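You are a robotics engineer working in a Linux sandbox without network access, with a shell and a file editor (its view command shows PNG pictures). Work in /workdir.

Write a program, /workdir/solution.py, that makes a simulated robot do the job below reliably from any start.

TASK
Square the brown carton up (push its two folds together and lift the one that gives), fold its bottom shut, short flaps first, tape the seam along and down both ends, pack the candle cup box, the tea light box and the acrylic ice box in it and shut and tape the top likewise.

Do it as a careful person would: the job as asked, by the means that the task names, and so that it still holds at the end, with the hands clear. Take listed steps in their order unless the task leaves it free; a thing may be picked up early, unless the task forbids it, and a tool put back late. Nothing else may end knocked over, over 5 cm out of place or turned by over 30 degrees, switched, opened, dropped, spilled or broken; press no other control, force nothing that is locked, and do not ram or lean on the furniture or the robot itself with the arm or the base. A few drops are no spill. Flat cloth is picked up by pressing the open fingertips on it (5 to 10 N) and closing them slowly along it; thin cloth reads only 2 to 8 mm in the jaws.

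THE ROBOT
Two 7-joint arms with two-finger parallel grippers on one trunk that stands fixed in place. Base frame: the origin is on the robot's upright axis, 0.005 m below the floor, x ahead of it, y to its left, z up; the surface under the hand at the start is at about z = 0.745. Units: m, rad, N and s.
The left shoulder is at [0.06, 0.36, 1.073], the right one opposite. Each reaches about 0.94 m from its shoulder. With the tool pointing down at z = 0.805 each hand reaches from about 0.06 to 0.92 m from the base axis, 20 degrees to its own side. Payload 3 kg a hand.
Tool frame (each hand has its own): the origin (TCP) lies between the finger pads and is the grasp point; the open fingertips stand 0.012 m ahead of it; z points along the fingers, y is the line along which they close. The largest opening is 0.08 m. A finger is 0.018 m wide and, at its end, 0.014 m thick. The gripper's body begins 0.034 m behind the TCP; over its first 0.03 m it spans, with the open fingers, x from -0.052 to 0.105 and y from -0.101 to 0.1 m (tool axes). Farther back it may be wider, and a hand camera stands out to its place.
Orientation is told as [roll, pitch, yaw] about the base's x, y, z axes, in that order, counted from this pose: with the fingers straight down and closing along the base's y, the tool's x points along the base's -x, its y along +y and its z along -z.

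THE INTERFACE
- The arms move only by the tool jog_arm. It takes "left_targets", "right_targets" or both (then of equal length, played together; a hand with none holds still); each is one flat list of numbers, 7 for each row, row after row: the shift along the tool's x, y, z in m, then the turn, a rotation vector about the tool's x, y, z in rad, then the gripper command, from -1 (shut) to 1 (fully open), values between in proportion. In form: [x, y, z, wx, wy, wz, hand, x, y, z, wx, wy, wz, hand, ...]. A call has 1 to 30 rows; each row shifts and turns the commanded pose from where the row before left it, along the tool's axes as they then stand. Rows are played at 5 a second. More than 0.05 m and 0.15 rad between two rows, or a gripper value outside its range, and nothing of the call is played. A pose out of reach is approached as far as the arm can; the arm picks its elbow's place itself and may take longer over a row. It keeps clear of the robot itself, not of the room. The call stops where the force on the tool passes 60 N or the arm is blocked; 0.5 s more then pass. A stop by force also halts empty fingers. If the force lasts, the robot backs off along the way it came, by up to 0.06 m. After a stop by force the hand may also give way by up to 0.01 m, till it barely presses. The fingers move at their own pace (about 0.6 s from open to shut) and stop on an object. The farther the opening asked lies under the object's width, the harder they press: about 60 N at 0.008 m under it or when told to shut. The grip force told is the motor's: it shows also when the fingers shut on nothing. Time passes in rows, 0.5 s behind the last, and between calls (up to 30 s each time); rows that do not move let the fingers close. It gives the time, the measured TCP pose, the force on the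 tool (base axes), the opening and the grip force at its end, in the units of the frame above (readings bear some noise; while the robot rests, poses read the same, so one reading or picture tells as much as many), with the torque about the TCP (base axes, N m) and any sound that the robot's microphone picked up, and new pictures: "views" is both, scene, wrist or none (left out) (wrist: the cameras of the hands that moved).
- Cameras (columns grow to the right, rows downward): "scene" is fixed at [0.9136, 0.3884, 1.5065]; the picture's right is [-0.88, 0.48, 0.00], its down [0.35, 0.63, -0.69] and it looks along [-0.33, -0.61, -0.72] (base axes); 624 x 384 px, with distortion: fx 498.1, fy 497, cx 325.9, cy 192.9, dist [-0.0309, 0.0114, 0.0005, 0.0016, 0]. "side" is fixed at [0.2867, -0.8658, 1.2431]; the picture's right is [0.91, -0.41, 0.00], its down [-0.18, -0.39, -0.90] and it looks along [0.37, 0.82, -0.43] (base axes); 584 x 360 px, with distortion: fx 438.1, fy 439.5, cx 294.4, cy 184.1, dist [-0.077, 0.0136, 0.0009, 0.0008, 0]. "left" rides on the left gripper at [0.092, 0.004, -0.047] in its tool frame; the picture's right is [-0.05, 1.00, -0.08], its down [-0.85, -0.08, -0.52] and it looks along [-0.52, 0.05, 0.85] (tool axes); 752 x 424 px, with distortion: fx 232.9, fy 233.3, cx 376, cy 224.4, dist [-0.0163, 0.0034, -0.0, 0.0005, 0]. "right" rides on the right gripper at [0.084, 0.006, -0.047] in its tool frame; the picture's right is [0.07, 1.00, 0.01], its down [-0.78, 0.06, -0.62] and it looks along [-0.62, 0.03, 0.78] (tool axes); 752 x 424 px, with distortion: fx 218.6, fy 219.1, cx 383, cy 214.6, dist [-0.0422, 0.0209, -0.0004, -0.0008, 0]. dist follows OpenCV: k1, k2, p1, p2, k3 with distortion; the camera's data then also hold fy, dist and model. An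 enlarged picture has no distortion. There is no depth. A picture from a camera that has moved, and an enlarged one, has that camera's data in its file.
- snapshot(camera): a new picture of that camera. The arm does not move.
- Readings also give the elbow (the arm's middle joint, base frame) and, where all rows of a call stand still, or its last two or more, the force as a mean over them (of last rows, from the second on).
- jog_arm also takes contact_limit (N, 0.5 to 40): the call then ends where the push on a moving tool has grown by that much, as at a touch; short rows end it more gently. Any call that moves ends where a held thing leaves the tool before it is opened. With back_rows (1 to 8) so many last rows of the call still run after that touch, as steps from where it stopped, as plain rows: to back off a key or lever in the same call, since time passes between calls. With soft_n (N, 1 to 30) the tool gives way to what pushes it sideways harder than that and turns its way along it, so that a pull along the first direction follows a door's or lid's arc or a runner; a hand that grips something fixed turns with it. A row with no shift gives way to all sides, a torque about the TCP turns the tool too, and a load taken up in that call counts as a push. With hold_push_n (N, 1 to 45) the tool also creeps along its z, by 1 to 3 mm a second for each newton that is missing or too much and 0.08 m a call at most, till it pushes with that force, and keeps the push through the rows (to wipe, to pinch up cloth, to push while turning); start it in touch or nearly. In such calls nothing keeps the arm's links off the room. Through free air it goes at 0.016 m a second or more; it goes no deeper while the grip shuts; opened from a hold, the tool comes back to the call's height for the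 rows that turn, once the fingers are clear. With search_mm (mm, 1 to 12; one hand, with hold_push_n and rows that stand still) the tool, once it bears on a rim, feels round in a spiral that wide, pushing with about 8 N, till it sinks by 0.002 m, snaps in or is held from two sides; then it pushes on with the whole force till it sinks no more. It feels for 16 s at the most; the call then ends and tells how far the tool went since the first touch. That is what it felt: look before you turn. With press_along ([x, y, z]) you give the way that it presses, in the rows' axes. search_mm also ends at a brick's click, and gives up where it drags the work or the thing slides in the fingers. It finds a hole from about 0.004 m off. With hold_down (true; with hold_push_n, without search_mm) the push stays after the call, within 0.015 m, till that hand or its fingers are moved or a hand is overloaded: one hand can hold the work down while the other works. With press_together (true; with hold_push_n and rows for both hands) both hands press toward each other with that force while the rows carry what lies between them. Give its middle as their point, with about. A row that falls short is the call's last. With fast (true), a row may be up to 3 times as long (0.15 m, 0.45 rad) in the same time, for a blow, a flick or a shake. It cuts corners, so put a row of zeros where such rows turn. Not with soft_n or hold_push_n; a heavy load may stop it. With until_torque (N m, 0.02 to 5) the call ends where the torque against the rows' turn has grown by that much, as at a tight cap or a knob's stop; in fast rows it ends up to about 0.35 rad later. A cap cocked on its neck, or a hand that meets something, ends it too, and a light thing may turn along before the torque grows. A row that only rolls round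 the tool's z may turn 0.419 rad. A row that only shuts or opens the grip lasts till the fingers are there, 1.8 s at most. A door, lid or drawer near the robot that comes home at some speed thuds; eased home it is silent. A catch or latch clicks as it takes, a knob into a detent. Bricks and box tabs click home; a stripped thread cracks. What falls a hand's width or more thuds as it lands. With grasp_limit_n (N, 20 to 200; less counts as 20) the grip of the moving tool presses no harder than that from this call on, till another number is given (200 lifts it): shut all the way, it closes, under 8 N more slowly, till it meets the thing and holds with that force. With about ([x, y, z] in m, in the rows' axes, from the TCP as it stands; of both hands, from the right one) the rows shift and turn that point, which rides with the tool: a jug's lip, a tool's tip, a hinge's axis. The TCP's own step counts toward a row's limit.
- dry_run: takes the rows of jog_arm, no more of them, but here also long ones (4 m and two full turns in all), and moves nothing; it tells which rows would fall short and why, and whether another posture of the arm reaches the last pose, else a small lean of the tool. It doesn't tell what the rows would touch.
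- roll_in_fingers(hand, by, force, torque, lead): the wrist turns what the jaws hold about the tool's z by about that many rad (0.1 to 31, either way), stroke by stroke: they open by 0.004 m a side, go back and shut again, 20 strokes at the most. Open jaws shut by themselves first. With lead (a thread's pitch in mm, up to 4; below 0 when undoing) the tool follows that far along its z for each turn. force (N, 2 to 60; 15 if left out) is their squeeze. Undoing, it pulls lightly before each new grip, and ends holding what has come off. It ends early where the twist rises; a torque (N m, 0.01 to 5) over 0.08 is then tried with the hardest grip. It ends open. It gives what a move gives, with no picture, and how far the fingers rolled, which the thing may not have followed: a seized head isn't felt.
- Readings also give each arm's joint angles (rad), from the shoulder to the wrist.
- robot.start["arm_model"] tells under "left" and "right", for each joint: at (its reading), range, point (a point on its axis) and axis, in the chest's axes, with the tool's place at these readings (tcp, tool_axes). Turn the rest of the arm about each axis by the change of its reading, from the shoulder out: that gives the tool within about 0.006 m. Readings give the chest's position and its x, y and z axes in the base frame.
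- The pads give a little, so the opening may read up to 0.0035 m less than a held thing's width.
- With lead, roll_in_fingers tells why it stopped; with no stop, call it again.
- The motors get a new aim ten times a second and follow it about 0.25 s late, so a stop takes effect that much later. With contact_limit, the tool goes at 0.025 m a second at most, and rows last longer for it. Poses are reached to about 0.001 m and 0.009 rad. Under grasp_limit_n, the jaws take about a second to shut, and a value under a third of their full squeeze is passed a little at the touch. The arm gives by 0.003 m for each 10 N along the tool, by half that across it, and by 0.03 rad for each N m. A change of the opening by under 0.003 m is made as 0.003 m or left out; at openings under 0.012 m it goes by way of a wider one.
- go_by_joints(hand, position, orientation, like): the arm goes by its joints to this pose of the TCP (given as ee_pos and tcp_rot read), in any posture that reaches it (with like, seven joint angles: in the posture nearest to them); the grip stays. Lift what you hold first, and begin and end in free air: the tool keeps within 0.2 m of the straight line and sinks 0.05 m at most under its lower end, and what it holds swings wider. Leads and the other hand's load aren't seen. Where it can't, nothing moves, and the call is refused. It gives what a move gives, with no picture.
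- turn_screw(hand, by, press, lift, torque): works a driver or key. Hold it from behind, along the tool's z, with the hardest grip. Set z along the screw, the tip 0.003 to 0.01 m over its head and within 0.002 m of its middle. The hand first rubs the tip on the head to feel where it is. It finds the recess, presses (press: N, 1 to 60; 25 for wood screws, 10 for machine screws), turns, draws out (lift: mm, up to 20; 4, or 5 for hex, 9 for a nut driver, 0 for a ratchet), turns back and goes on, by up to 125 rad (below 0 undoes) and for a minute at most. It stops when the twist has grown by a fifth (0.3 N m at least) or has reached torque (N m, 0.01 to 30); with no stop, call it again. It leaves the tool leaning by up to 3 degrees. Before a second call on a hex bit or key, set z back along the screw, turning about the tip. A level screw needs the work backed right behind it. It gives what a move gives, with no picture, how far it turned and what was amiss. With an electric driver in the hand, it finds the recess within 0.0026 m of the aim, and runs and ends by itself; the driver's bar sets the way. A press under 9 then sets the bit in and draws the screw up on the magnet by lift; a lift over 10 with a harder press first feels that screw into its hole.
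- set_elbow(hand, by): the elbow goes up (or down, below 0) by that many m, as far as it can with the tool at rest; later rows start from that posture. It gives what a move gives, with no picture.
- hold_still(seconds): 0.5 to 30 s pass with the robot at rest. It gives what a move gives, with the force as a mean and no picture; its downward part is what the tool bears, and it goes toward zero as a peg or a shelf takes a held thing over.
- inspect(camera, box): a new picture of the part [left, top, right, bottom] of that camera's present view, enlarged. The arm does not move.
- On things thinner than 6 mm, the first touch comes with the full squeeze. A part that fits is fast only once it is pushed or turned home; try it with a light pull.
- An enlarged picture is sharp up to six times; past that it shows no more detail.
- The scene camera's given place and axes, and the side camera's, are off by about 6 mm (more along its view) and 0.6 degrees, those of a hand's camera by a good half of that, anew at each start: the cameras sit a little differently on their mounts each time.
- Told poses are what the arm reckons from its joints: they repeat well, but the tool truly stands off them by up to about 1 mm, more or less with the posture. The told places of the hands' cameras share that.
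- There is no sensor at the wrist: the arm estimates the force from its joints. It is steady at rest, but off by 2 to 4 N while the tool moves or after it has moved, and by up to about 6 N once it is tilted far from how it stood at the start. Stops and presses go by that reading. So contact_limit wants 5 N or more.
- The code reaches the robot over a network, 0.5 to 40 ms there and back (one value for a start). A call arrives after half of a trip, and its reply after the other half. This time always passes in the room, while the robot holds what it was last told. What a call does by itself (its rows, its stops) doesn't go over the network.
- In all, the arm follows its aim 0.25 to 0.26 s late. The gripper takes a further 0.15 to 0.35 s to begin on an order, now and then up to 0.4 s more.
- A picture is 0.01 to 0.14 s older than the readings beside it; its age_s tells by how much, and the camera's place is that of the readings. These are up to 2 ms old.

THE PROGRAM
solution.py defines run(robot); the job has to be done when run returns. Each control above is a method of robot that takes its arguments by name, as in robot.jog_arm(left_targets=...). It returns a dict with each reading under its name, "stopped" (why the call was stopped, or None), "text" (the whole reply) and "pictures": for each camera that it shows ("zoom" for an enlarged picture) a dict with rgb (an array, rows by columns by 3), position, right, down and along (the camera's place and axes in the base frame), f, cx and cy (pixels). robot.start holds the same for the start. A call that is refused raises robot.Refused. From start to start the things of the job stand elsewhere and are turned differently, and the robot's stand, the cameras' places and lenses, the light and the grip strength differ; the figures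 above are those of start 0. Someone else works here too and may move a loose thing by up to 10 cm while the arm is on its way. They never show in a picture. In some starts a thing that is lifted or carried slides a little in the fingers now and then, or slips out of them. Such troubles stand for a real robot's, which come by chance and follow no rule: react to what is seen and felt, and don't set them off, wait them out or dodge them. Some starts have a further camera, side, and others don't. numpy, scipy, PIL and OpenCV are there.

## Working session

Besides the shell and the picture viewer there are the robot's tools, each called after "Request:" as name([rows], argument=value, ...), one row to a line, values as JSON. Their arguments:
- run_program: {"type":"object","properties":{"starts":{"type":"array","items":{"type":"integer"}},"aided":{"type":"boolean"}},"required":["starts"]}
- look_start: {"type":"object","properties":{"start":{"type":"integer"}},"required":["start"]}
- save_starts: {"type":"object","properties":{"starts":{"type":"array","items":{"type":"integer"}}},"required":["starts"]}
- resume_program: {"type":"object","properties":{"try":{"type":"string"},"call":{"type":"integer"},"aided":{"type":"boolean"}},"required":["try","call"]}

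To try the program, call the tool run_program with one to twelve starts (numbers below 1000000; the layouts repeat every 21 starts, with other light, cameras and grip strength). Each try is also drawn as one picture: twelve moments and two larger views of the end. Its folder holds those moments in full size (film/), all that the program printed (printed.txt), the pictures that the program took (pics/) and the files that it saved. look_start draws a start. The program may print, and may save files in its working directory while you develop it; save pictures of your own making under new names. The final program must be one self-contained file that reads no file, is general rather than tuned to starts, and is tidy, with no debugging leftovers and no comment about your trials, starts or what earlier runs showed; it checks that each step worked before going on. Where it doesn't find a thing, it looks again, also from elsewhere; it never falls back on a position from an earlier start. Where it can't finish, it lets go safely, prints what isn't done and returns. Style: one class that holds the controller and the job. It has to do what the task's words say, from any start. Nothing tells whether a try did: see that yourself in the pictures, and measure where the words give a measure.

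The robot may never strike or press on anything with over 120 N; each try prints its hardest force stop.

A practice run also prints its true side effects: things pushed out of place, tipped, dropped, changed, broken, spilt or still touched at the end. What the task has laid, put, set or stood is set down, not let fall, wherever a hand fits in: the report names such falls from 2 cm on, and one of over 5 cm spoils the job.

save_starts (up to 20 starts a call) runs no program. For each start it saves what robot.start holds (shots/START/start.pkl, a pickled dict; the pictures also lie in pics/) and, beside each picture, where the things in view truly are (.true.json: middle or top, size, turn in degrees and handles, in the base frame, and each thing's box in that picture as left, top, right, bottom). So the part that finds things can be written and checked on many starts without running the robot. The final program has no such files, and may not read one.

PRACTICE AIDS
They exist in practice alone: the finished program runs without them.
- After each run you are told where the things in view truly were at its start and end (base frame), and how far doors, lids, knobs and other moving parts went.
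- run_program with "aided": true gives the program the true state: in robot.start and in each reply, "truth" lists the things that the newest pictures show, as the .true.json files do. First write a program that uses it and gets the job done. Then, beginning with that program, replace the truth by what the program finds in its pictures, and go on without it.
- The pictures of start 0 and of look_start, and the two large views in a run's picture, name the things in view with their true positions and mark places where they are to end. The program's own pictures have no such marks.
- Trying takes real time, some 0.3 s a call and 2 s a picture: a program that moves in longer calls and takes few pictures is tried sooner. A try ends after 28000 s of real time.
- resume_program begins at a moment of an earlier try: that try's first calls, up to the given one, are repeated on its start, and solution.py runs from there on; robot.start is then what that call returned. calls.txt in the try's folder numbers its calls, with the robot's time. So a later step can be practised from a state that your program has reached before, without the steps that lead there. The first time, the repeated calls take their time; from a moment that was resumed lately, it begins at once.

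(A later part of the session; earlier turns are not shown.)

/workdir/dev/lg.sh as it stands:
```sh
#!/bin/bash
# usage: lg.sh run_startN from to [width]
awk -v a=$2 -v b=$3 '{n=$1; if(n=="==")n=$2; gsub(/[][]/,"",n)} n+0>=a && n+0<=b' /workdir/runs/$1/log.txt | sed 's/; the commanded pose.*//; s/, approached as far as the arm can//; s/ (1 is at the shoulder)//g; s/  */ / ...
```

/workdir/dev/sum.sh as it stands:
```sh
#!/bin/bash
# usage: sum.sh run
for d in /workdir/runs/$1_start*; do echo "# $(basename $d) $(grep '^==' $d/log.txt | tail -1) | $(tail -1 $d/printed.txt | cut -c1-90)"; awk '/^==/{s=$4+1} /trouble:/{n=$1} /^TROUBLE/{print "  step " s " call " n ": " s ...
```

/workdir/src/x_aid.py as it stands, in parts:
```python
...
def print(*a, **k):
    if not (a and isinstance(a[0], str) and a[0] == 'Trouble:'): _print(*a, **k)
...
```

Request:
run_program(starts=[76,84,90,100,21,67,103,104,106,107,112,113], aided=true)

```text
start 76: the program ran to its end; ended at 1609 s after 668 calls; force stops 0; side effects: none; picture: runs/114_start76/film.png
truly, at the start (base frame, m): brown carton middle [0.564, -0.093, 0.742], turned -14.0 degrees; candle cup box middle [0.702, 0.075, 0.762], turned 83.0 degrees; brown carton inside top [0.553, -0.136, 0.812], turned -14.0 degrees; tea light box middle [0.631, 0.121, 0.76], turned -104.0 degrees; acrylic ice box middle [0.487, 0.17, 0.761], turned 55.0 degrees; red tape gun middle [0.541, -0.353, 0.77], turned 57.0 degrees; brown carton left bottom flap middle [0.518, -0.165, 0.749], turned to 0.0 degrees (shut 90.0, open 0.0); brown carton front bottom flap middle [0.543, -0.175, 0.742], turned to 0.0 degrees (shut 90.0, open 0.0); brown carton left wall middle [0.537, -0.086, 0.749], turned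 to 2.0 degrees (shut 90.0, open 0.0); brown carton back bottom flap middle [0.674, -0.208, 0.751], turned to 0.0 degrees (shut 90.0, open 0.0); brown carton left top flap middle [0.557, -0.007, 0.749], turned to 0.0 degrees (shut 90.0, open 0.0); brown carton right bottom flap middle [0.702, -0.211, 0.745], turned to -0.0 degrees (shut 90.0, open 0.0); brown carton back wall middle [0.695, -0.126, 0.751], turned to 178.0 degrees (shut 90.0, open 0.0); brown carton front top flap middle [0.585, -0.01, 0.742], turned to 0.0 degrees (shut 90.0, open 0.0); brown carton back top flap middle [0.716, -0.043, 0.751], turned to 0.0 degrees (shut 90.0, open 0.0)
truly, at the end (base frame, m): brown carton middle [0.619, -0.085, 0.793], turned 179.0 degrees; red tape gun middle [0.542, -0.351, 0.77], turned 57.0 degrees
truly, parts that move: brown carton left bottom flap turns from 90 (shut) to 0 (open) degrees: 0 at the start, -23.8 to 115.6 on the way, 89.7 at the end; brown carton front bottom flap turns from 90 (shut) to 0 (open) degrees: 0 at the start, -0.4 to 90.4 on the way, 90 at the end; brown carton left wall turns from 90 (shut) to 0 (open) degrees: 2 at the start, 2 to 135 on the way, 87.4 at the end; brown carton back bottom flap turns from 90 (shut) to 0 (open) degrees: 0 at the start, -22.3 to 90.4 on the way, 90 at the end; brown carton left top flap turns from 90 (shut) to 0 (open) degrees: 0 at the start, -54.1 to 91.2 on the way, 89.8 at the end; brown carton right bottom flap turns from 90 (shut) to 0 (open) degrees: -0 at the start, -25.3 to 115.8 on the way, 89.7 at the end; brown carton back wall turns from 90 (shut) to 0 (open) degrees: 178 at the start, 45 to 178 on the way, 92.6 at the end; brown carton front top flap turns from 90 (shut) to 0 (open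) degrees: 0 at the start, -54.5 to 90 on the way, 90 at the end
The carton is packed, shut and taped.

start 84: the program ran to its end; ended at 1323 s after 541 calls; force stops 0; side effects: none; picture: runs/114_start84/film.png
truly, at the start (base frame, m): brown carton middle [0.578, -0.151, 0.747], turned -114.0 degrees; candle cup box middle [0.765, 0.006, 0.766], turned -137.0 degrees; brown carton inside top [0.537, -0.133, 0.816], turned -114.0 degrees; tea light box middle [0.529, 0.085, 0.764], turned 107.0 degrees; acrylic ice box middle [0.431, 0.057, 0.765], turned -87.0 degrees; brown carton back wall middle [0.523, -0.275, 0.755], turned to 178.0 degrees (shut 90.0, open 0.0); brown carton right wall middle [0.512, -0.3, 0.749], turned to 2.0 degrees (shut 90.0, open 0.0); brown carton back bottom flap middle [0.445, -0.241, 0.755], turned to 0.0 degrees (shut 90.0, open 0.0); brown carton back top flap middle [0.601, -0.309, 0.755], turned to 0.0 degrees (shut 90.0, open 0.0); brown carton right bottom flap middle [0.438, -0.267, 0.749], turned to -0.0 degrees (shut 90.0, open 0.0); brown carton right top flap middle [0.587, -0.333, 0.749], turned to -0.0 degrees (shut 90.0, open 0.0); brown carton left wall middle [0.589, -0.126, 0.753], turned to 2.0 degrees (shut 90.0, open 0.0); brown carton front bottom flap middle [0.5, -0.117, 0.747], turned to 0.0 degrees (shut 90.0, open 0.0); brown carton front top flap middle [0.655, -0.185, 0.747], turned to 0.0 degrees (shut 90.0, open 0.0); brown carton left bottom flap middle [0.514, -0.093, 0.753], turned to 0.0 degrees (shut 90.0, open 0.0); brown carton left top flap middle [0.663, -0.158, 0.753], turned to 0.0 degrees (shut 90.0, open 0.0)
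truly, at the end (base frame, m): brown carton middle [0.563, -0.087, 0.797], turned -180.0 degrees; brown carton inside top [0.563, -0.018, 0.753], turned -180.0 degrees; red tape gun middle [0.662, -0.464, 0.774], turned 61.0 degrees
truly, parts that move: brown carton back wall turns from 90 (shut) to 0 (open) degrees: 178 at the start, 46 to 178 on the way, 92.9 at the end; brown carton right wall turns from 90 (shut) to 0 (open) degrees: 2 at the start, 2 to 134 on the way, 87.1 at the end; brown carton back bottom flap turns from 90 (shut) to 0 (open) degrees: 0 at the start, -28.2 to 90.3 on the way, 90 at the end; brown carton back top flap turns from 90 (shut) to 0 (open) degrees: 0 at the start, -55.7 to 90.2 on the way, 90.2 at the end; brown carton right bottom flap turns from 90 (shut) to 0 (open) degrees: -0 at the start, -23.2 to 116.7 on the way, 89.7 at the end; brown carton right top flap turns from 90 (shut) to 0 (open) degrees: -0 at the start, -57.1 to 92.1 on the way, 89.8 at the end; brown carton left wall turns from 90 (shut) to 0 (open) degrees: 2 at the start, 2 to 134 on the way, 87.1 at the end; brown carton front bottom flap turns from 90 (shut) to 0 (open) degrees: 0 at the start, -0.4 to 90.4 on the way, 90 at the end
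The carton is packed, shut and taped.

start 90: the program ran to its end; ended at 1445 s after 593 calls; force stops 0; side effects: none; picture: runs/114_start90/film.png
truly, at the start (base frame, m): brown carton middle [0.605, -0.138, 0.734], turned -36.0 degrees; candle cup box middle [0.533, 0.09, 0.753], turned 37.0 degrees; brown carton inside top [0.579, -0.174, 0.803], turned -36.0 degrees; tea light box middle [0.478, -0.012, 0.751], turned 136.0 degrees; acrylic ice box middle [0.624, 0.16, 0.752], turned 144.0 degrees; brown carton left bottom flap middle [0.535, -0.187, 0.741], turned to 0.0 degrees (shut 90.0, open 0.0); brown carton front bottom flap middle [0.555, -0.206, 0.734], turned to 0.0 degrees (shut 90.0, open 0.0); brown carton back bottom flap middle [0.664, -0.286, 0.743], turned to 0.0 degrees (shut 90.0, open 0.0); brown carton left top flap middle [0.631, -0.056, 0.741], turned to 0.0 degrees (shut 90.0, open 0.0); brown carton right bottom flap middle [0.689, -0.299, 0.737], turned to -0.0 degrees (shut 90.0, open 0.0); brown carton left wall middle [0.583, -0.121, 0.741], turned to 2.0 degrees (shut 90.0, open 0.0); brown carton front top flap middle [0.655, -0.069, 0.734], turned to 0.0 degrees (shut 90.0, open 0.0); leaflet middle [0.9, 0.114, 0.865], turned -67.0 degrees; brown carton back wall middle [0.714, -0.217, 0.743], turned to 178.0 degrees (shut 90.0, open 0.0); brown carton right wall middle [0.737, -0.233, 0.737], turned to 2.0 degrees (shut 90.0, open 0.0)
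truly, at the end (base frame, m): brown carton middle [0.568, -0.087, 0.785], turned -179.0 degrees; door lever middle [0.778, 0.694, 1.013], turned to -0.0 degrees (shut 0.0, open 40.0); door middle [0.614, 0.932, 0.992], turned to 0.0 degrees (shut 0.0, open 100.0)
truly, parts that move: brown carton left bottom flap turns from 90 (shut) to 0 (open) degrees: 0 at the start, -24.9 to 119.6 on the way, 89.6 at the end; brown carton front bottom flap turns from 90 (shut) to 0 (open) degrees: 0 at the start, -0.3 to 90.4 on the way, 90 at the end; brown carton back bottom flap turns from 90 (shut) to 0 (open) degrees: 0 at the start, -27.2 to 90.3 on the way, 90 at the end; brown carton left top flap turns from 90 (shut) to 0 (open) degrees: 0 at the start, -54.3 to 93.5 on the way, 89.9 at the end; brown carton right bottom flap turns from 90 (shut) to 0 (open) degrees: -0 at the start, -25.5 to 115 on the way, 89.7 at the end; brown carton left wall turns from 90 (shut) to 0 (open) degrees: 2 at the start, 2 to 135 on the way, 89.1 at the end; brown carton front top flap turns from 90 (shut) to 0 (open) degrees: 0 at the start, -54 to 90.3 on the way, 90.1 at the end; brown carton back wall turns from 90 (shut) to 0 (open) degrees: 178 at the start, 45 to 178 on the way, 90.9 at the end
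The carton is packed, shut and taped.

start 100: the program ran to its end; ended at 762 s after 284 calls; force stops 0; side effects: none; picture: runs/114_start100/film.png
truly, at the start (base frame, m): brown carton middle [0.633, -0.108, 0.739], turned -49.0 degrees; candle cup box middle [0.797, 0.009, 0.758], turned 81.0 degrees; brown carton inside top [0.599, -0.137, 0.808], turned -49.0 degrees; tea light box middle [0.603, 0.132, 0.756], turned 58.0 degrees; acrylic ice box middle [0.516, 0.179, 0.757], turned 110.0 degrees; brown carton back bottom flap middle [0.656, -0.266, 0.747], turned to 0.0 degrees (shut 90.0, open 0.0); brown carton right bottom flap middle [0.677, -0.284, 0.741], turned to -0.0 degrees (shut 90.0, open 0.0); brown carton back wall middle [0.721, -0.21, 0.747], turned to 178.0 degrees (shut 90.0, open 0.0); brown carton front bottom flap middle [0.568, -0.163, 0.739], turned to 0.0 degrees (shut 90.0, open 0.0); brown carton left bottom flap middle [0.553, -0.14, 0.745], turned to 0.0 degrees (shut 90.0, open 0.0); brown carton right wall middle [0.739, -0.231, 0.741], turned to 2.0 degrees (shut 90.0, open 0.0); red tape gun middle [0.688, -0.446, 0.766], turned -41.0 degrees; brown carton left top flap middle [0.676, -0.034, 0.745], turned to 0.0 degrees (shut 90.0, open 0.0); brown carton left wall middle [0.615, -0.087, 0.745], turned to 2.0 degrees (shut 90.0, open 0.0); brown carton back top flap middle [0.785, -0.155, 0.747], turned to 0.0 degrees (shut 90.0, open 0.0); brown carton front top flap middle [0.697, -0.052, 0.739], turned to 0.0 degrees (shut 90.0, open 0.0)
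truly, at the end (base frame, m): brown carton middle [0.613, 0.08, 0.856], turned -180.0 degrees; candle cup box middle [0.452, -0.549, 0.758], turned 81.0 degrees; tea light box middle [0.813, 0.165, 0.756], turned 29.0 degrees; acrylic ice box middle [0.486, -0.287, 0.757], turned 140.0 degrees; red tape gun middle [0.689, -0.445, 0.766], turned -41.0 degrees
truly, parts that move: brown carton back bottom flap turns from 90 (shut) to 0 (open) degrees: 0 at the start, -27.7 to 90.4 on the way, 51.7 at the end; brown carton right bottom flap turns from 90 (shut) to 0 (open) degrees: -0 at the start, -25.3 to 116 on the way, 88.4 at the end; brown carton back wall turns from 90 (shut) to 0 (open) degrees: 178 at the start, 45.1 to 178 on the way, 92.2 at the end; brown carton front bottom flap turns from 90 (shut) to 0 (open) degrees: 0 at the start, -0.7 to 8.7 on the way, 4.1 at the end; brown carton left bottom flap turns from 90 (shut) to 0 (open) degrees: 0 at the start, -24.4 to 114.6 on the way, 85.2 at the end; brown carton right wall turns from 90 (shut) to 0 (open) degrees: 2 at the start, 2 to 134.9 on the way, 87.8 at the end; brown carton left top flap turns from 90 (shut) to 0 (open) degrees: 0 at the start, -1.8 to 0 on the way, -0.3 at the end; brown carton left wall turns from 90 (shut) to 0 (open) degrees: 2 at the start, 2 to 134.9 on the way, 87.8 at the end
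Stopped (a long flap stands up again). Not done: folding the bottom shut, and all that follows it.

start 21: the program ran to its end; ended at 1356 s after 561 calls; force stops 0; side effects: none; picture: runs/114_start21/film.png
truly, at the start (base frame, m): brown carton middle [0.578, -0.151, 0.747], turned -114.0 degrees; candle cup box middle [0.765, 0.006, 0.766], turned -137.0 degrees; brown carton inside top [0.537, -0.133, 0.816], turned -114.0 degrees; tea light box middle [0.529, 0.085, 0.764], turned 107.0 degrees; acrylic ice box middle [0.43, 0.057, 0.765], turned -87.0 degrees; brown carton back bottom flap middle [0.446, -0.241, 0.755], turned to 0.0 degrees (shut 90.0, open 0.0); brown carton back wall middle [0.523, -0.275, 0.755], turned to 178.0 degrees (shut 90.0, open 0.0); brown carton right bottom flap middle [0.438, -0.267, 0.749], turned to -0.0 degrees (shut 90.0, open 0.0); brown carton right wall middle [0.512, -0.3, 0.749], turned to 2.0 degrees (shut 90.0, open 0.0); brown carton back top flap middle [0.601, -0.309, 0.755], turned to 0.0 degrees (shut 90.0, open 0.0); brown carton right top flap middle [0.587, -0.333, 0.749], turned to -0.0 degrees (shut 90.0, open 0.0); brown carton front bottom flap middle [0.5, -0.117, 0.747], turned to 0.0 degrees (shut 90.0, open 0.0); brown carton left bottom flap middle [0.514, -0.093, 0.753], turned to 0.0 degrees (shut 90.0, open 0.0); brown carton left wall middle [0.589, -0.126, 0.753], turned to 2.0 degrees (shut 90.0, open 0.0); brown carton front top flap middle [0.656, -0.185, 0.747], turned to 0.0 degrees (shut 90.0, open 0.0); brown carton left top flap middle [0.663, -0.158, 0.753], turned to 0.0 degrees (shut 90.0, open 0.0)
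truly, at the end (base frame, m): brown carton middle [0.565, -0.086, 0.797], turned -179.0 degrees; brown carton inside top [0.563, -0.017, 0.753], turned -179.0 degrees; red tape gun middle [0.661, -0.462, 0.774], turned 61.0 degrees
truly, parts that move: brown carton back bottom flap turns from 90 (shut) to 0 (open) degrees: 0 at the start, -14.5 to 90.3 on the way, 90 at the end; brown carton back wall turns from 90 (shut) to 0 (open) degrees: 178 at the start, 45 to 178 on the way, 90.6 at the end; brown carton right bottom flap turns from 90 (shut) to 0 (open) degrees: -0 at the start, -23.2 to 115.4 on the way, 89.7 at the end; brown carton right wall turns from 90 (shut) to 0 (open) degrees: 2 at the start, 2 to 135 on the way, 89.4 at the end; brown carton back top flap turns from 90 (shut) to 0 (open) degrees: 0 at the start, -54.3 to 90.3 on the way, 90.3 at the end; brown carton right top flap turns from 90 (shut) to 0 (open) degrees: -0 at the start, -54.2 to 92.2 on the way, 89.9 at the end; brown carton front bottom flap turns from 90 (shut) to 0 (open) degrees: 0 at the start, -0.3 to 90.4 on the way, 90 at the end; brown carton left bottom flap turns from 90 (shut) to 0 (open) degrees: 0 at the start, -26.8 to 116.8 on the way, 89.7 at the end
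The carton is packed, shut and taped.

start 67: the program ran to its end; ended at 1444 s after 604 calls; force stops 0; side effects: none; picture: runs/114_start67/film.png
truly, at the start (base frame, m): brown carton middle [0.67, -0.178, 0.747], turned -64.0 degrees; candle cup box middle [0.432, 0.028, 0.766], turned 99.0 degrees; brown carton inside top [0.63, -0.197, 0.816], turned -64.0 degrees; tea light box middle [0.557, 0.047, 0.764], turned -57.0 degrees; acrylic ice box middle [0.694, 0.132, 0.765], turned -83.0 degrees; brown carton back bottom flap middle [0.653, -0.336, 0.755], turned to 0.0 degrees (shut 90.0, open 0.0); brown carton right bottom flap middle [0.669, -0.359, 0.749], turned to -0.0 degrees (shut 90.0, open 0.0); brown carton front bottom flap middle [0.594, -0.215, 0.747], turned to 0.0 degrees (shut 90.0, open 0.0); brown carton left bottom flap middle [0.585, -0.189, 0.753], turned to 0.0 degrees (shut 90.0, open 0.0); brown carton back wall middle [0.73, -0.299, 0.755], turned to 178.0 degrees (shut 90.0, open 0.0); brown carton right wall middle [0.742, -0.324, 0.749], turned to 2.0 degrees (shut 90.0, open 0.0); brown carton left wall middle [0.658, -0.153, 0.753], turned to 2.0 degrees (shut 90.0, open 0.0); brown carton left top flap middle [0.731, -0.117, 0.753], turned to 0.0 degrees (shut 90.0, open 0.0); brown carton back top flap middle [0.806, -0.261, 0.755], turned to 0.0 degrees (shut 90.0, open 0.0); brown carton right top flap middle [0.815, -0.288, 0.749], turned to -0.0 degrees (shut 90.0, open 0.0); brown carton front top flap middle [0.747, -0.14, 0.747], turned to 0.0 degrees (shut 90.0, open 0.0)
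truly, at the end (base frame, m): brown carton middle [0.563, -0.084, 0.797], turned -179.0 degrees
truly, parts that move: brown carton back bottom flap turns from 90 (shut) to 0 (open) degrees: 0 at the start, -17.8 to 90.4 on the way, 90 at the end; brown carton right bottom flap turns from 90 (shut) to 0 (open) degrees: -0 at the start, -23.9 to 116.5 on the way, 89.6 at the end; brown carton front bottom flap turns from 90 (shut) to 0 (open) degrees: 0 at the start, -0.3 to 90.4 on the way, 90 at the end; brown carton left bottom flap turns from 90 (shut) to 0 (open) degrees: 0 at the start, -25.9 to 114.8 on the way, 89.6 at the end; brown carton back wall turns from 90 (shut) to 0 (open) degrees: 178 at the start, 45 to 178 on the way, 90.6 at the end; brown carton right wall turns from 90 (shut) to 0 (open) degrees: 2 at the start, 2 to 135 on the way, 89.5 at the end; brown carton left wall turns from 90 (shut) to 0 (open) degrees: 2 at the start, 2 to 135 on the way, 89.5 at the end; brown carton left top flap turns from 90 (shut) to 0 (open) degrees: 0 at the start, -53.8 to 89.9 on the way, 89.9 at the end
The carton is packed, shut and taped.

start 103: the program ran to its end; ended at 1365 s after 549 calls; force stops 0; side effects: none; picture: runs/114_start103/film.png
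truly, at the start (base frame, m): brown carton middle [0.398, -0.128, 0.735], turned -89.0 degrees; candle cup box middle [0.542, 0.036, 0.754], turned 70.0 degrees; brown carton inside top [0.353, -0.129, 0.804], turned -89.0 degrees; tea light box middle [0.46, 0.14, 0.752], turned -47.0 degrees; acrylic ice box middle [0.694, 0.088, 0.753], turned -102.0 degrees; leaflet middle [0.794, -0.275, 0.866], turned -107.0 degrees; brown carton back top flap middle [0.486, -0.261, 0.743], turned to 0.0 degrees (shut 90.0, open 0.0); brown carton right top flap middle [0.482, -0.289, 0.737], turned to -0.0 degrees (shut 90.0, open 0.0); brown carton left top flap middle [0.478, -0.099, 0.741], turned to 0.0 degrees (shut 90.0, open 0.0); red tape gun middle [0.479, -0.524, 0.762], turned -55.0 degrees; brown carton back wall middle [0.4, -0.263, 0.743], turned to 178.0 degrees (shut 90.0, open 0.0); brown carton front top flap middle [0.483, -0.127, 0.735], turned to 0.0 degrees (shut 90.0, open 0.0); brown carton right wall middle [0.401, -0.291, 0.737], turned to 2.0 degrees (shut 90.0, open 0.0); brown carton left wall middle [0.397, -0.101, 0.741], turned to 2.0 degrees (shut 90.0, open 0.0); brown carton right bottom flap middle [0.32, -0.292, 0.737], turned to -0.0 degrees (shut 90.0, open 0.0); brown carton back bottom flap middle [0.315, -0.265, 0.743], turned to 0.0 degrees (shut 90.0, open 0.0)
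truly, at the end (base frame, m): brown carton middle [0.521, -0.038, 0.785], turned -175.0 degrees; brown carton inside top [0.515, 0.031, 0.741], turned -175.0 degrees; red tape gun middle [0.475, -0.524, 0.762], turned -56.0 degrees
truly, parts that move: brown carton back top flap turns from 90 (shut) to 0 (open) degrees: 0 at the start, -54.3 to 90.3 on the way, 90.3 at the end; brown carton right top flap turns from 90 (shut) to 0 (open) degrees: -0 at the start, -54.5 to 90.9 on the way, 90 at the end; brown carton left top flap turns from 90 (shut) to 0 (open) degrees: 0 at the start, -54 to 92.3 on the way, 90 at the end; brown carton back wall turns from 90 (shut) to 0 (open) degrees: 178 at the start, 45 to 178 on the way, 90.3 at the end; brown carton front top flap turns from 90 (shut) to 0 (open) degrees: 0 at the start, -54.3 to 90.3 on the way, 90.2 at the end; brown carton right wall turns from 90 (shut) to 0 (open) degrees: 2 at the start, 2 to 135 on the way, 89.7 at the end; brown carton left wall turns from 90 (shut) to 0 (open) degrees: 2 at the start, 2 to 135 on the way, 89.7 at the end; brown carton right bottom flap turns from 90 (shut) to 0 (open) degrees: -0 at the start, -23.6 to 115.2 on the way, 89.7 at the end
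The carton is packed, shut and taped.

start 104: the program ran to its end; ended at 1396 s after 574 calls; force stops 0; side effects: none; picture: runs/114_start104/film.png
truly, at the start (base frame, m): brown carton middle [0.649, -0.271, 0.749], turned -33.0 degrees; candle cup box middle [0.785, -0.097, 0.768], turned 63.0 degrees; brown carton inside top [0.625, -0.309, 0.818], turned -33.0 degrees; tea light box middle [0.602, 0.026, 0.766], turned -42.0 degrees; acrylic ice box middle [0.423, -0.028, 0.767], turned 81.0 degrees; brown carton left bottom flap middle [0.582, -0.324, 0.755], turned to 0.0 degrees (shut 90.0, open 0.0); brown carton front bottom flap middle [0.603, -0.343, 0.749], turned to 0.0 degrees (shut 90.0, open 0.0); brown carton back bottom flap middle [0.715, -0.417, 0.758], turned to 0.0 degrees (shut 90.0, open 0.0); brown carton left wall middle [0.626, -0.256, 0.755], turned to 2.0 degrees (shut 90.0, open 0.0); brown carton left top flap middle [0.671, -0.188, 0.755], turned to 0.0 degrees (shut 90.0, open 0.0); brown carton right bottom flap middle [0.741, -0.428, 0.751], turned to -0.0 degrees (shut 90.0, open 0.0); brown carton front top flap middle [0.696, -0.2, 0.749], turned to 0.0 degrees (shut 90.0, open 0.0); brown carton back wall middle [0.762, -0.345, 0.758], turned to 178.0 degrees (shut 90.0, open 0.0)
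truly, at the end (base frame, m): brown carton middle [0.58, -0.102, 0.8], turned -179.0 degrees
truly, parts that move: brown carton left bottom flap turns from 90 (shut) to 0 (open) degrees: 0 at the start, -23.8 to 115 on the way, 89.7 at the end; brown carton front bottom flap turns from 90 (shut) to 0 (open) degrees: 0 at the start, -0.3 to 90.4 on the way, 90 at the end; brown carton back bottom flap turns from 90 (shut) to 0 (open) degrees: 0 at the start, -28.7 to 90.3 on the way, 90 at the end; brown carton left wall turns from 90 (shut) to 0 (open) degrees: 2 at the start, 2 to 134.7 on the way, 89 at the end; brown carton left top flap turns from 90 (shut) to 0 (open) degrees: 0 at the start, -53.8 to 90.5 on the way, 89.8 at the end; brown carton right bottom flap turns from 90 (shut) to 0 (open) degrees: -0 at the start, -26 to 115.8 on the way, 89.7 at the end; brown carton front top flap turns from 90 (shut) to 0 (open) degrees: 0 at the start, -55.4 to 90.3 on the way, 90 at the end; brown carton back wall turns from 90 (shut) to 0 (open) degrees: 178 at the start, 45.3 to 178 on the way, 91 at the end
The carton is packed, shut and taped.

start 106: the program ran to its end; ended at 1324 s after 547 calls; force stops 0; side effects: none; picture: runs/114_start106/film.png
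truly, at the start (base frame, m): brown carton middle [0.579, -0.194, 0.749], turned -60.0 degrees; candle cup box middle [0.466, -0.067, 0.769], turned 30.0 degrees; brown carton inside top [0.54, -0.216, 0.819], turned -60.0 degrees; tea light box middle [0.59, 0.057, 0.767], turned 138.0 degrees; acrylic ice box middle [0.683, -0.035, 0.768], turned 132.0 degrees; brown carton left bottom flap middle [0.495, -0.211, 0.756], turned to 0.0 degrees (shut 90.0, open 0.0); brown carton front bottom flap middle [0.505, -0.237, 0.749], turned to 0.0 degrees (shut 90.0, open 0.0); brown carton back bottom flap middle [0.574, -0.353, 0.758], turned to 0.0 degrees (shut 90.0, open 0.0); brown carton right bottom flap middle [0.591, -0.375, 0.752], turned to -0.0 degrees (shut 90.0, open 0.0); brown carton left wall middle [0.565, -0.17, 0.756], turned to 2.0 degrees (shut 90.0, open 0.0); brown carton back wall middle [0.647, -0.31, 0.758], turned to 178.0 degrees (shut 90.0, open 0.0); brown carton right wall middle [0.661, -0.334, 0.752], turned to 2.0 degrees (shut 90.0, open 0.0); brown carton left top flap middle [0.635, -0.129, 0.756], turned to 0.0 degrees (shut 90.0, open 0.0); brown carton front top flap middle [0.652, -0.151, 0.749], turned to 0.0 degrees (shut 90.0, open 0.0); brown carton back top flap middle [0.72, -0.267, 0.758], turned to 0.0 degrees (shut 90.0, open 0.0); brown carton right top flap middle [0.731, -0.293, 0.752], turned to -0.0 degrees (shut 90.0, open 0.0)
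truly, at the end (base frame, m): brown carton middle [0.58, -0.105, 0.8], turned -180.0 degrees
truly, parts that move: brown carton left bottom flap turns from 90 (shut) to 0 (open) degrees: 0 at the start, -25.3 to 116.5 on the way, 89.7 at the end; brown carton front bottom flap turns from 90 (shut) to 0 (open) degrees: 0 at the start, -0.5 to 90.4 on the way, 90.1 at the end; brown carton back bottom flap turns from 90 (shut) to 0 (open) degrees: 0 at the start, -27.4 to 90.3 on the way, 90 at the end; brown carton right bottom flap turns from 90 (shut) to 0 (open) degrees: -0 at the start, -24.3 to 118.4 on the way, 89.7 at the end; brown carton left wall turns from 90 (shut) to 0 (open) degrees: 2 at the start, 2 to 135 on the way, 89 at the end; brown carton back wall turns from 90 (shut) to 0 (open) degrees: 178 at the start, 45 to 178 on the way, 91 at the end; brown carton right wall turns from 90 (shut) to 0 (open) degrees: 2 at the start, 2 to 135 on the way, 89 at the end; brown carton left top flap turns from 90 (shut) to 0 (open) degrees: 0 at the start, -54.6 to 93.6 on the way, 89.9 at the end
The carton is packed, shut and taped.

start 107: the program ran to its end; ended at 1485 s after 615 calls; force stops 0; side effects: none; picture: runs/114_start107/film.png
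truly, at the start (base frame, m): brown carton middle [0.657, -0.168, 0.742], turned -73.0 degrees; candle cup box middle [0.78, -0.039, 0.761], turned 122.0 degrees; brown carton inside top [0.614, -0.181, 0.811], turned -73.0 degrees; tea light box middle [0.46, -0.009, 0.759], turned 114.0 degrees; acrylic ice box middle [0.708, 0.13, 0.76], turned 111.0 degrees; brown carton back bottom flap middle [0.614, -0.322, 0.75], turned to 0.0 degrees (shut 90.0, open 0.0); brown carton right bottom flap middle [0.626, -0.347, 0.744], turned to -0.0 degrees (shut 90.0, open 0.0); brown carton front bottom flap middle [0.575, -0.193, 0.742], turned to 0.0 degrees (shut 90.0, open 0.0); brown carton back wall middle [0.696, -0.297, 0.75], turned to 178.0 degrees (shut 90.0, open 0.0); brown carton left bottom flap middle [0.571, -0.165, 0.748], turned to 0.0 degrees (shut 90.0, open 0.0); brown carton right wall middle [0.704, -0.324, 0.744], turned to 2.0 degrees (shut 90.0, open 0.0); brown carton left wall middle [0.649, -0.142, 0.748], turned to 2.0 degrees (shut 90.0, open 0.0); brown carton back top flap middle [0.777, -0.273, 0.75], turned to 0.0 degrees (shut 90.0, open 0.0); brown carton right top flap middle [0.781, -0.301, 0.744], turned to -0.0 degrees (shut 90.0, open 0.0); brown carton left top flap middle [0.727, -0.118, 0.748], turned to 0.0 degrees (shut 90.0, open 0.0); brown carton front top flap middle [0.739, -0.144, 0.742], turned to 0.0 degrees (shut 90.0, open 0.0)
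truly, at the end (base frame, m): brown carton middle [0.615, -0.081, 0.792], turned -179.0 degrees
truly, parts that move: brown carton back bottom flap turns from 90 (shut) to 0 (open) degrees: 0 at the start, -27.4 to 90.3 on the way, 90 at the end; brown carton right bottom flap turns from 90 (shut) to 0 (open) degrees: -0 at the start, -26.3 to 114.1 on the way, 89.7 at the end; brown carton front bottom flap turns from 90 (shut) to 0 (open) degrees: 0 at the start, -0.6 to 90.4 on the way, 90 at the end; brown carton back wall turns from 90 (shut) to 0 (open) degrees: 178 at the start, 45 to 178 on the way, 90.6 at the end; brown carton left bottom flap turns from 90 (shut) to 0 (open) degrees: 0 at the start, -23.7 to 114.1 on the way, 89.6 at the end; brown carton right wall turns from 90 (shut) to 0 (open) degrees: 2 at the start, 2 to 135 on the way, 89.4 at the end; brown carton left wall turns from 90 (shut) to 0 (open) degrees: 2 at the start, 2 to 135 on the way, 89.4 at the end; brown carton back top flap turns from 90 (shut) to 0 (open) degrees: 0 at the start, -54.2 to 90.2 on the way, 90.2 at the end
The carton is packed, shut and taped.

start 112: the program ran to its end; ended at 1671 s after 747 calls; force stops 0; side effects: none; picture: runs/114_start112/film.png
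truly, at the start (base frame, m): brown carton middle [0.714, -0.282, 0.748], turned -66.0 degrees; candle cup box middle [0.505, -0.096, 0.767], turned 165.0 degrees; brown carton inside top [0.673, -0.299, 0.817], turned -66.0 degrees; tea light box middle [0.653, -0.095, 0.765], turned -59.0 degrees; acrylic ice box middle [0.788, -0.052, 0.766], turned 101.0 degrees; brown carton front bottom flap middle [0.636, -0.316, 0.748], turned to 0.0 degrees (shut 90.0, open 0.0); brown carton left bottom flap middle [0.628, -0.289, 0.754], turned to 0.0 degrees (shut 90.0, open 0.0); brown carton back bottom flap middle [0.689, -0.439, 0.757], turned to 0.0 degrees (shut 90.0, open 0.0); brown carton right bottom flap middle [0.704, -0.463, 0.751], turned to -0.0 degrees (shut 90.0, open 0.0); brown carton left wall middle [0.703, -0.256, 0.754], turned to 2.0 degrees (shut 90.0, open 0.0); brown carton back wall middle [0.767, -0.405, 0.757], turned to 178.0 degrees (shut 90.0, open 0.0); brown carton right wall middle [0.779, -0.431, 0.751], turned to 2.0 degrees (shut 90.0, open 0.0); brown carton left top flap middle [0.777, -0.224, 0.754], turned to 0.0 degrees (shut 90.0, open 0.0); brown carton front top flap middle [0.792, -0.248, 0.748], turned to 0.0 degrees (shut 90.0, open 0.0); brown carton back top flap middle [0.845, -0.371, 0.757], turned to 0.0 degrees (shut 90.0, open 0.0); brown carton right top flap middle [0.853, -0.398, 0.751], turned to -0.0 degrees (shut 90.0, open 0.0)
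truly, at the end (base frame, m): brown carton middle [0.629, -0.197, 0.799], turned -179.0 degrees
truly, parts that move: brown carton front bottom flap turns from 90 (shut) to 0 (open) degrees: 0 at the start, -0.2 to 90.4 on the way, 90 at the end; brown carton left bottom flap turns from 90 (shut) to 0 (open) degrees: 0 at the start, -24.7 to 116.9 on the way, 89.6 at the end; brown carton back bottom flap turns from 90 (shut) to 0 (open) degrees: 0 at the start, -33.3 to 90.3 on the way, 90 at the end; brown carton right bottom flap turns from 90 (shut) to 0 (open) degrees: -0 at the start, -23.9 to 113.8 on the way, 89.7 at the end; brown carton left wall turns from 90 (shut) to 0 (open) degrees: 2 at the start, 2 to 134.7 on the way, 89.1 at the end; brown carton back wall turns from 90 (shut) to 0 (open) degrees: 178 at the start, 45.4 to 178 on the way, 90.9 at the end; brown carton right wall turns from 90 (shut) to 0 (open) degrees: 2 at the start, 2 to 134.6 on the way, 89.1 at the end; brown carton left top flap turns from 90 (shut) to 0 (open) degrees: 0 at the start, -53.6 to 90.1 on the way, 89.8 at the end
The carton is packed, shut and taped.

start 113: the program ran to its end; ended at 1449 s after 586 calls; force stops 0; side effects: none; picture: runs/114_start113/film.png
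truly, at the start (base frame, m): brown carton middle [0.636, -0.215, 0.737], turned -44.0 degrees; candle cup box middle [0.482, -0.029, 0.756], turned -85.0 degrees; brown carton inside top [0.605, -0.247, 0.806], turned -44.0 degrees; tea light box middle [0.668, 0.029, 0.754], turned 157.0 degrees; acrylic ice box middle [0.658, 0.188, 0.755], turned -68.0 degrees; brown carton left bottom flap middle [0.56, -0.254, 0.743], turned to 0.0 degrees (shut 90.0, open 0.0); brown carton front bottom flap middle [0.577, -0.276, 0.737], turned to 0.0 degrees (shut 90.0, open 0.0); brown carton left wall middle [0.616, -0.196, 0.743], turned to 2.0 degrees (shut 90.0, open 0.0); brown carton back bottom flap middle [0.674, -0.37, 0.745], turned to 0.0 degrees (shut 90.0, open 0.0); brown carton right bottom flap middle [0.697, -0.386, 0.739], turned to -0.0 degrees (shut 90.0, open 0.0); brown carton left top flap middle [0.673, -0.137, 0.743], turned to 0.0 degrees (shut 90.0, open 0.0); brown carton back wall middle [0.733, -0.308, 0.745], turned to 178.0 degrees (shut 90.0, open 0.0); brown carton front top flap middle [0.695, -0.154, 0.737], turned to 0.0 degrees (shut 90.0, open 0.0); brown carton right wall middle [0.754, -0.328, 0.739], turned to 2.0 degrees (shut 90.0, open 0.0)
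truly, at the end (base frame, m): brown carton middle [0.53, -0.07, 0.787], turned -180.0 degrees; brown carton inside top [0.529, -0.001, 0.743], turned -180.0 degrees; door lever middle [0.724, 0.751, 1.015], turned to -0.0 degrees (shut 0.0, open 40.0); door middle [0.522, 0.958, 0.994], turned to 0.0 degrees (shut 0.0, open 100.0)
truly, parts that move: brown carton left bottom flap turns from 90 (shut) to 0 (open) degrees: 0 at the start, -23.4 to 116.1 on the way, 89.7 at the end; brown carton front bottom flap turns from 90 (shut) to 0 (open) degrees: 0 at the start, -0.2 to 90.4 on the way, 90 at the end; brown carton left wall turns from 90 (shut) to 0 (open) degrees: 2 at the start, 2 to 134.8 on the way, 89.8 at the end; brown carton back bottom flap turns from 90 (shut) to 0 (open) degrees: 0 at the start, -29 to 90.3 on the way, 90 at the end; brown carton right bottom flap turns from 90 (shut) to 0 (open) degrees: -0 at the start, -26.4 to 115.7 on the way, 89.7 at the end; brown carton left top flap turns from 90 (shut) to 0 (open) degrees: 0 at the start, -53.3 to 91.9 on the way, 89.8 at the end; brown carton back wall turns from 90 (shut) to 0 (open) degrees: 178 at the start, 45.2 to 178 on the way, 90.2 at the end; brown carton front top flap turns from 90 (shut) to 0 (open) degrees: 0 at the start, -54.1 to 90.3 on the way, 90 at the end
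The carton is packed, shut and taped.
```

```bash
cd /workdir; dev/sum.sh 114; for d in runs/114_*; do grep "taped:" $d/log.txt | python3 -c "
import sys,re
for l in sys.stdin:
    v=[float(x) for x in re.findall(r'\d\.\d*',l)]; print('$d'[5:],l.split()[0],'top min %.2f'%min(v[:17]),'walls',v[17:])"; done; dev/lg.sh 114_start100 120 215 220
```

```text
# 114_start100 == 174 step 9 swivel t=508 | Stopped (a long flap stands up again). Not done: folding the bottom shut, and all that fol
  step 10 call 189: fold_last_flap a long flap stands up again
  step 10 call 209: fold_last_flap a long flap stands up again
  step 10 call 229: fold_last_flap a long flap stands up again
  step 10 call 249: fold_last_flap a long flap stands up again
  step 10 call 281: fold_last_flap a long flap stands up again
# 114_start103 == 549 step 30 home t=1365 | The carton is packed, shut and taped.
# 114_start104 == 574 step 30 home t=1396 | The carton is packed, shut and taped.
  step 2 call 19: approach < take < bring < clear_away < make_room < make_room_to_open the candle cup box has been moved
# 114_start106 == 547 step 30 home t=1324 | The carton is packed, shut and taped.
# 114_start107 == 615 step 30 home t=1485 | The carton is packed, shut and taped.
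# 114_start112 == 747 step 30 home t=1671 | The carton is packed, shut and taped.
  step 5 call 158: follow < stand_up a pose was out of reach
  step 5 call 183: follow < stand_up a pose was out of reach
  step 5 call 208: follow < stand_up a pose was out of reach
# 114_start113 == 586 step 30 home t=1449 | The carton is packed, shut and taped.
# 114_start21 == 561 step 30 home t=1356 | The carton is packed, shut and taped.
# 114_start67 == 604 step 30 home t=1444 | The carton is packed, shut and taped.
# 114_start76 == 668 step 30 home t=1609 | The carton is packed, shut and taped.
  step 8 call 163: trap_short_flaps the long flap does not stay over the short ones
  step 10 call 223: fold_last_flap a long flap stands up again
  step 10 call 255: fold_last_flap a long flap stands up again
# 114_start84 == 541 step 30 home t=1323 | The carton is packed, shut and taped.
# 114_start90 == 593 step 30 home t=1445 | The carton is packed, shut and taped.
114_start103 252 top min 0.35 walls [0.3, 0.31, 0.3, 0.36, 0.36, 0.35]
114_start103 545 top min 0.35 walls [0.33, 0.33, 0.32, 0.31, 0.33, 0.3]
114_start104 291 top min 0.32 walls [0.24, 0.25, 0.22, 0.27, 0.27, 0.26]
114_start104 556 top min 0.34 walls [0.24, 0.23, 0.23, 0.25, 0.23, 0.22]
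114_start106 265 top min 0.32 walls [0.26, 0.24, 0.24, 0.26, 0.25, 0.24]
114_start106 544 top min 0.32 walls [0.22, 0.21, 0.2, 0.25, 0.24, 0.23]
114_start107 285 top min 0.34 walls [0.24, 0.24, 0.23, 0.25, 0.25, 0.23]
114_start107 597 top min 0.35 walls [0.23, 0.22, 0.22, 0.27, 0.26, 0.25]
114_start112 404 top min 0.31 walls [0.24, 0.24, 0.23, 0.32, 0.3, 0.3]
114_start112 713 top min 0.32 walls [0.23, 0.22, 0.22, 0.25, 0.23, 0.23]
114_start113 285 top min 0.39 walls [0.3, 0.28, 0.28, 0.26, 0.26, 0.25]
114_start113 555 top min 0.36 walls [0.24, 0.22, 0.21, 0.29, 0.28, 0.27]
114_start21 253 top min 0.31 walls [0.16, 0.16, 0.16, 0.31, 0.31, 0.32]
114_start21 557 top min 0.35 walls [0.32, 0.31, 0.3, 0.29, 0.28, 0.27]
114_start67 302 top min 0.34 walls [0.23, 0.22, 0.22, 0.23, 0.22, 0.22]
114_start67 586 top min 0.34 walls [0.2, 0.18, 0.18, 0.25, 0.23, 0.21]
114_start76 380 top min 0.34 walls [0.29, 0.27, 0.27, 0.3, 0.29, 0.29]
114_start76 648 top min 0.36 walls [0.25, 0.24, 0.23, 0.29, 0.28, 0.28]
114_start84 244 top min 0.33 walls [0.19, 0.18, 0.19, 0.33, 0.34, 0.34]
114_start84 537 top min 0.36 walls [0.34, 0.33, 0.33, 0.32, 0.3, 0.3]
114_start90 307 top min 0.34 walls [0.26, 0.25, 0.25, 0.26, 0.27, 0.25]
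114_start90 574 top min 0.34 walls [0.28, 0.27, 0.26, 0.27, 0.25, 0.25]
131 found: carton off [-1. -0. -0.] yaw -0.2 ang 90.2 support 0.49
131 carton: off [-1. 0. -0.] yaw 0.0 ang 89.9 folds [-12. -12. -10. -0.] || th 90.0 bb=-9 lb=-11 rb=-12 mid [0.607 0.014 0.856] yaw -80.0
== 131 step 6 shear t=375
133 approach: carton off [-1. 0. -0.] yaw 0.0 ang 89.9 | there off [-0. 0. -0.] yaw 0.2 ang 90.8 | gain 0.00 support 0.43
137 pushed: L[1.9 0. 6.8] R[-1.5 3.2 6.9] | th 89.7 bb=-9 lb=113 rb=115 mid [0.607 0.014 0.856] yaw -79.7
142 found: carton off [-1. -0. -0.] yaw -0.0 ang 89.8 support 0.49
142 carton: off [-1. -0. -0.] yaw -0.0 ang 89.8 folds [ 69. -12. 69. 1.] || th 89.7 bb=-9 lb=68 rb=68 mid [0.607 0.014 0.856] yaw -79.7
== 142 step 7 fold_short_flaps t=424
144 approach: carton off [-1. -0. -0.] yaw -0.0 ang 89.8 | there off [-0. -0. -0.] yaw -0.0 ang 89.9 | gain 0.00 support 0.54
154 handed over: L[0.2 4.3 0.4] R[ 3.1 -0.9 5.7] | th 89.0 bb=64 lb=87 rb=88 mid [0.604 0.015 0.856] yaw -79.5
162 found: carton off [-1. 0. -0.] yaw -0.1 ang 89.2 support 0.47
162 carton: off [-1. 0. -0.] yaw -0.1 ang 89.2 folds [85. 52. 85. 1.] || th 88.9 bb=51 lb=86 rb=88 mid [0.604 0.014 0.856] yaw -79.5
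== 162 step 8 trap_short_flaps t=478
165 approach: carton off [-1. 0. -0.] yaw -0.1 ang 89.2 | there off [-1. -0. -0.] yaw -0.2 ang 88.0 | gain 0.00 support 0.52
174 found: carton off [-1. -1. -0.] yaw 0.2 ang 89.0 support 0.48
174 carton: off [-1. -1. -0.] yaw 0.2 ang 89.0 folds [85. 52. 85. -1.] || th 88.9 bb=50 lb=86 rb=87 mid [0.606 0.017 0.856] yaw 179.7
== 174 step 9 swivel t=508
176 approach: carton off [-1. -1. -0.] yaw 0.2 ang 89.0 | there off [-1. 1. -0.] yaw -0.3 ang 89.0 | gain 0.00 support 0.40
181 pushed: L[ 1.5 10.9 3.2] R[ 0.9 -4.9 11.6] | th 88.6 bb=90 fb=9 lb=90 rb=90 bt=19 mid [ 0.606 -0.01 0.856] yaw -180.0
187 found: carton off [-1. -0. 0.] yaw 0.2 ang 89.1 support 0.42
187 carton: off [-1. -1. 0.] yaw 0.3 ang 88.6 folds [85. 53. 85. 4.] || th 88.6 bb=52 fb=4 lb=86 rb=88 bt=9 mid [0.606 0.007 0.856] yaw -180.0
189 trouble: L[0.1 1.5 0.9] R[1.3 0.7 2.2] | th 88.6 bb=52 fb=4 lb=86 rb=88 bt=9 mid [0.606 0.007 0.856] yaw -180.0
194 found: carton off [-1. -1. 0.] yaw 0.3 ang 88.2 support 0.44
194 carton: off [-1. -1. 0.] yaw 0.3 ang 88.2 folds [85. 53. 85. 4.] || th 88.6 bb=52 fb=4 lb=86 rb=88 bt=9 mid [0.606 0.007 0.856] yaw -180.0
196 approach: carton off [-2. -1. 0.] yaw 0.3 ang 88.2 | there off [-1. 1. 0.] yaw -0.1 ang 88.6 | gain -0.00 support 0.33
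201 pushed: L[ 2.3 13.9 4.3] R[ 1.3 -5.7 15.4] | th 88.3 bb=90 fb=8 lb=90 rb=90 bt=17 mid [ 0.607 -0.017 0.857] yaw -179.7
207 found: carton off [-2. 0. 0.] yaw -0.2 ang 89.3 support 0.42
207 carton: off [-1. -1. 0.] yaw 0.3 ang 87.9 folds [85. 53. 85. 5.] || th 88.3 bb=52 fb=4 lb=86 rb=88 bt=9 mid [0.607 0.002 0.856] yaw -179.5
209 trouble: L[1.5 2.6 1.2] R[0.5 1. 1.3] | th 88.3 bb=52 fb=4 lb=86 rb=88 bt=9 mid [0.607 0.002 0.856] yaw -179.5
214 found: carton off [-1. 1. 0.] yaw -0.2 ang 88.4 support 0.44
214 carton: off [-1. -1. 0.] yaw 0.2 ang 87.9 folds [85. 54. 85. 4.] || th 88.3 bb=52 fb=4 lb=86 rb=88 bt=9 mid [0.607 0.002 0.856] yaw -179.5
```

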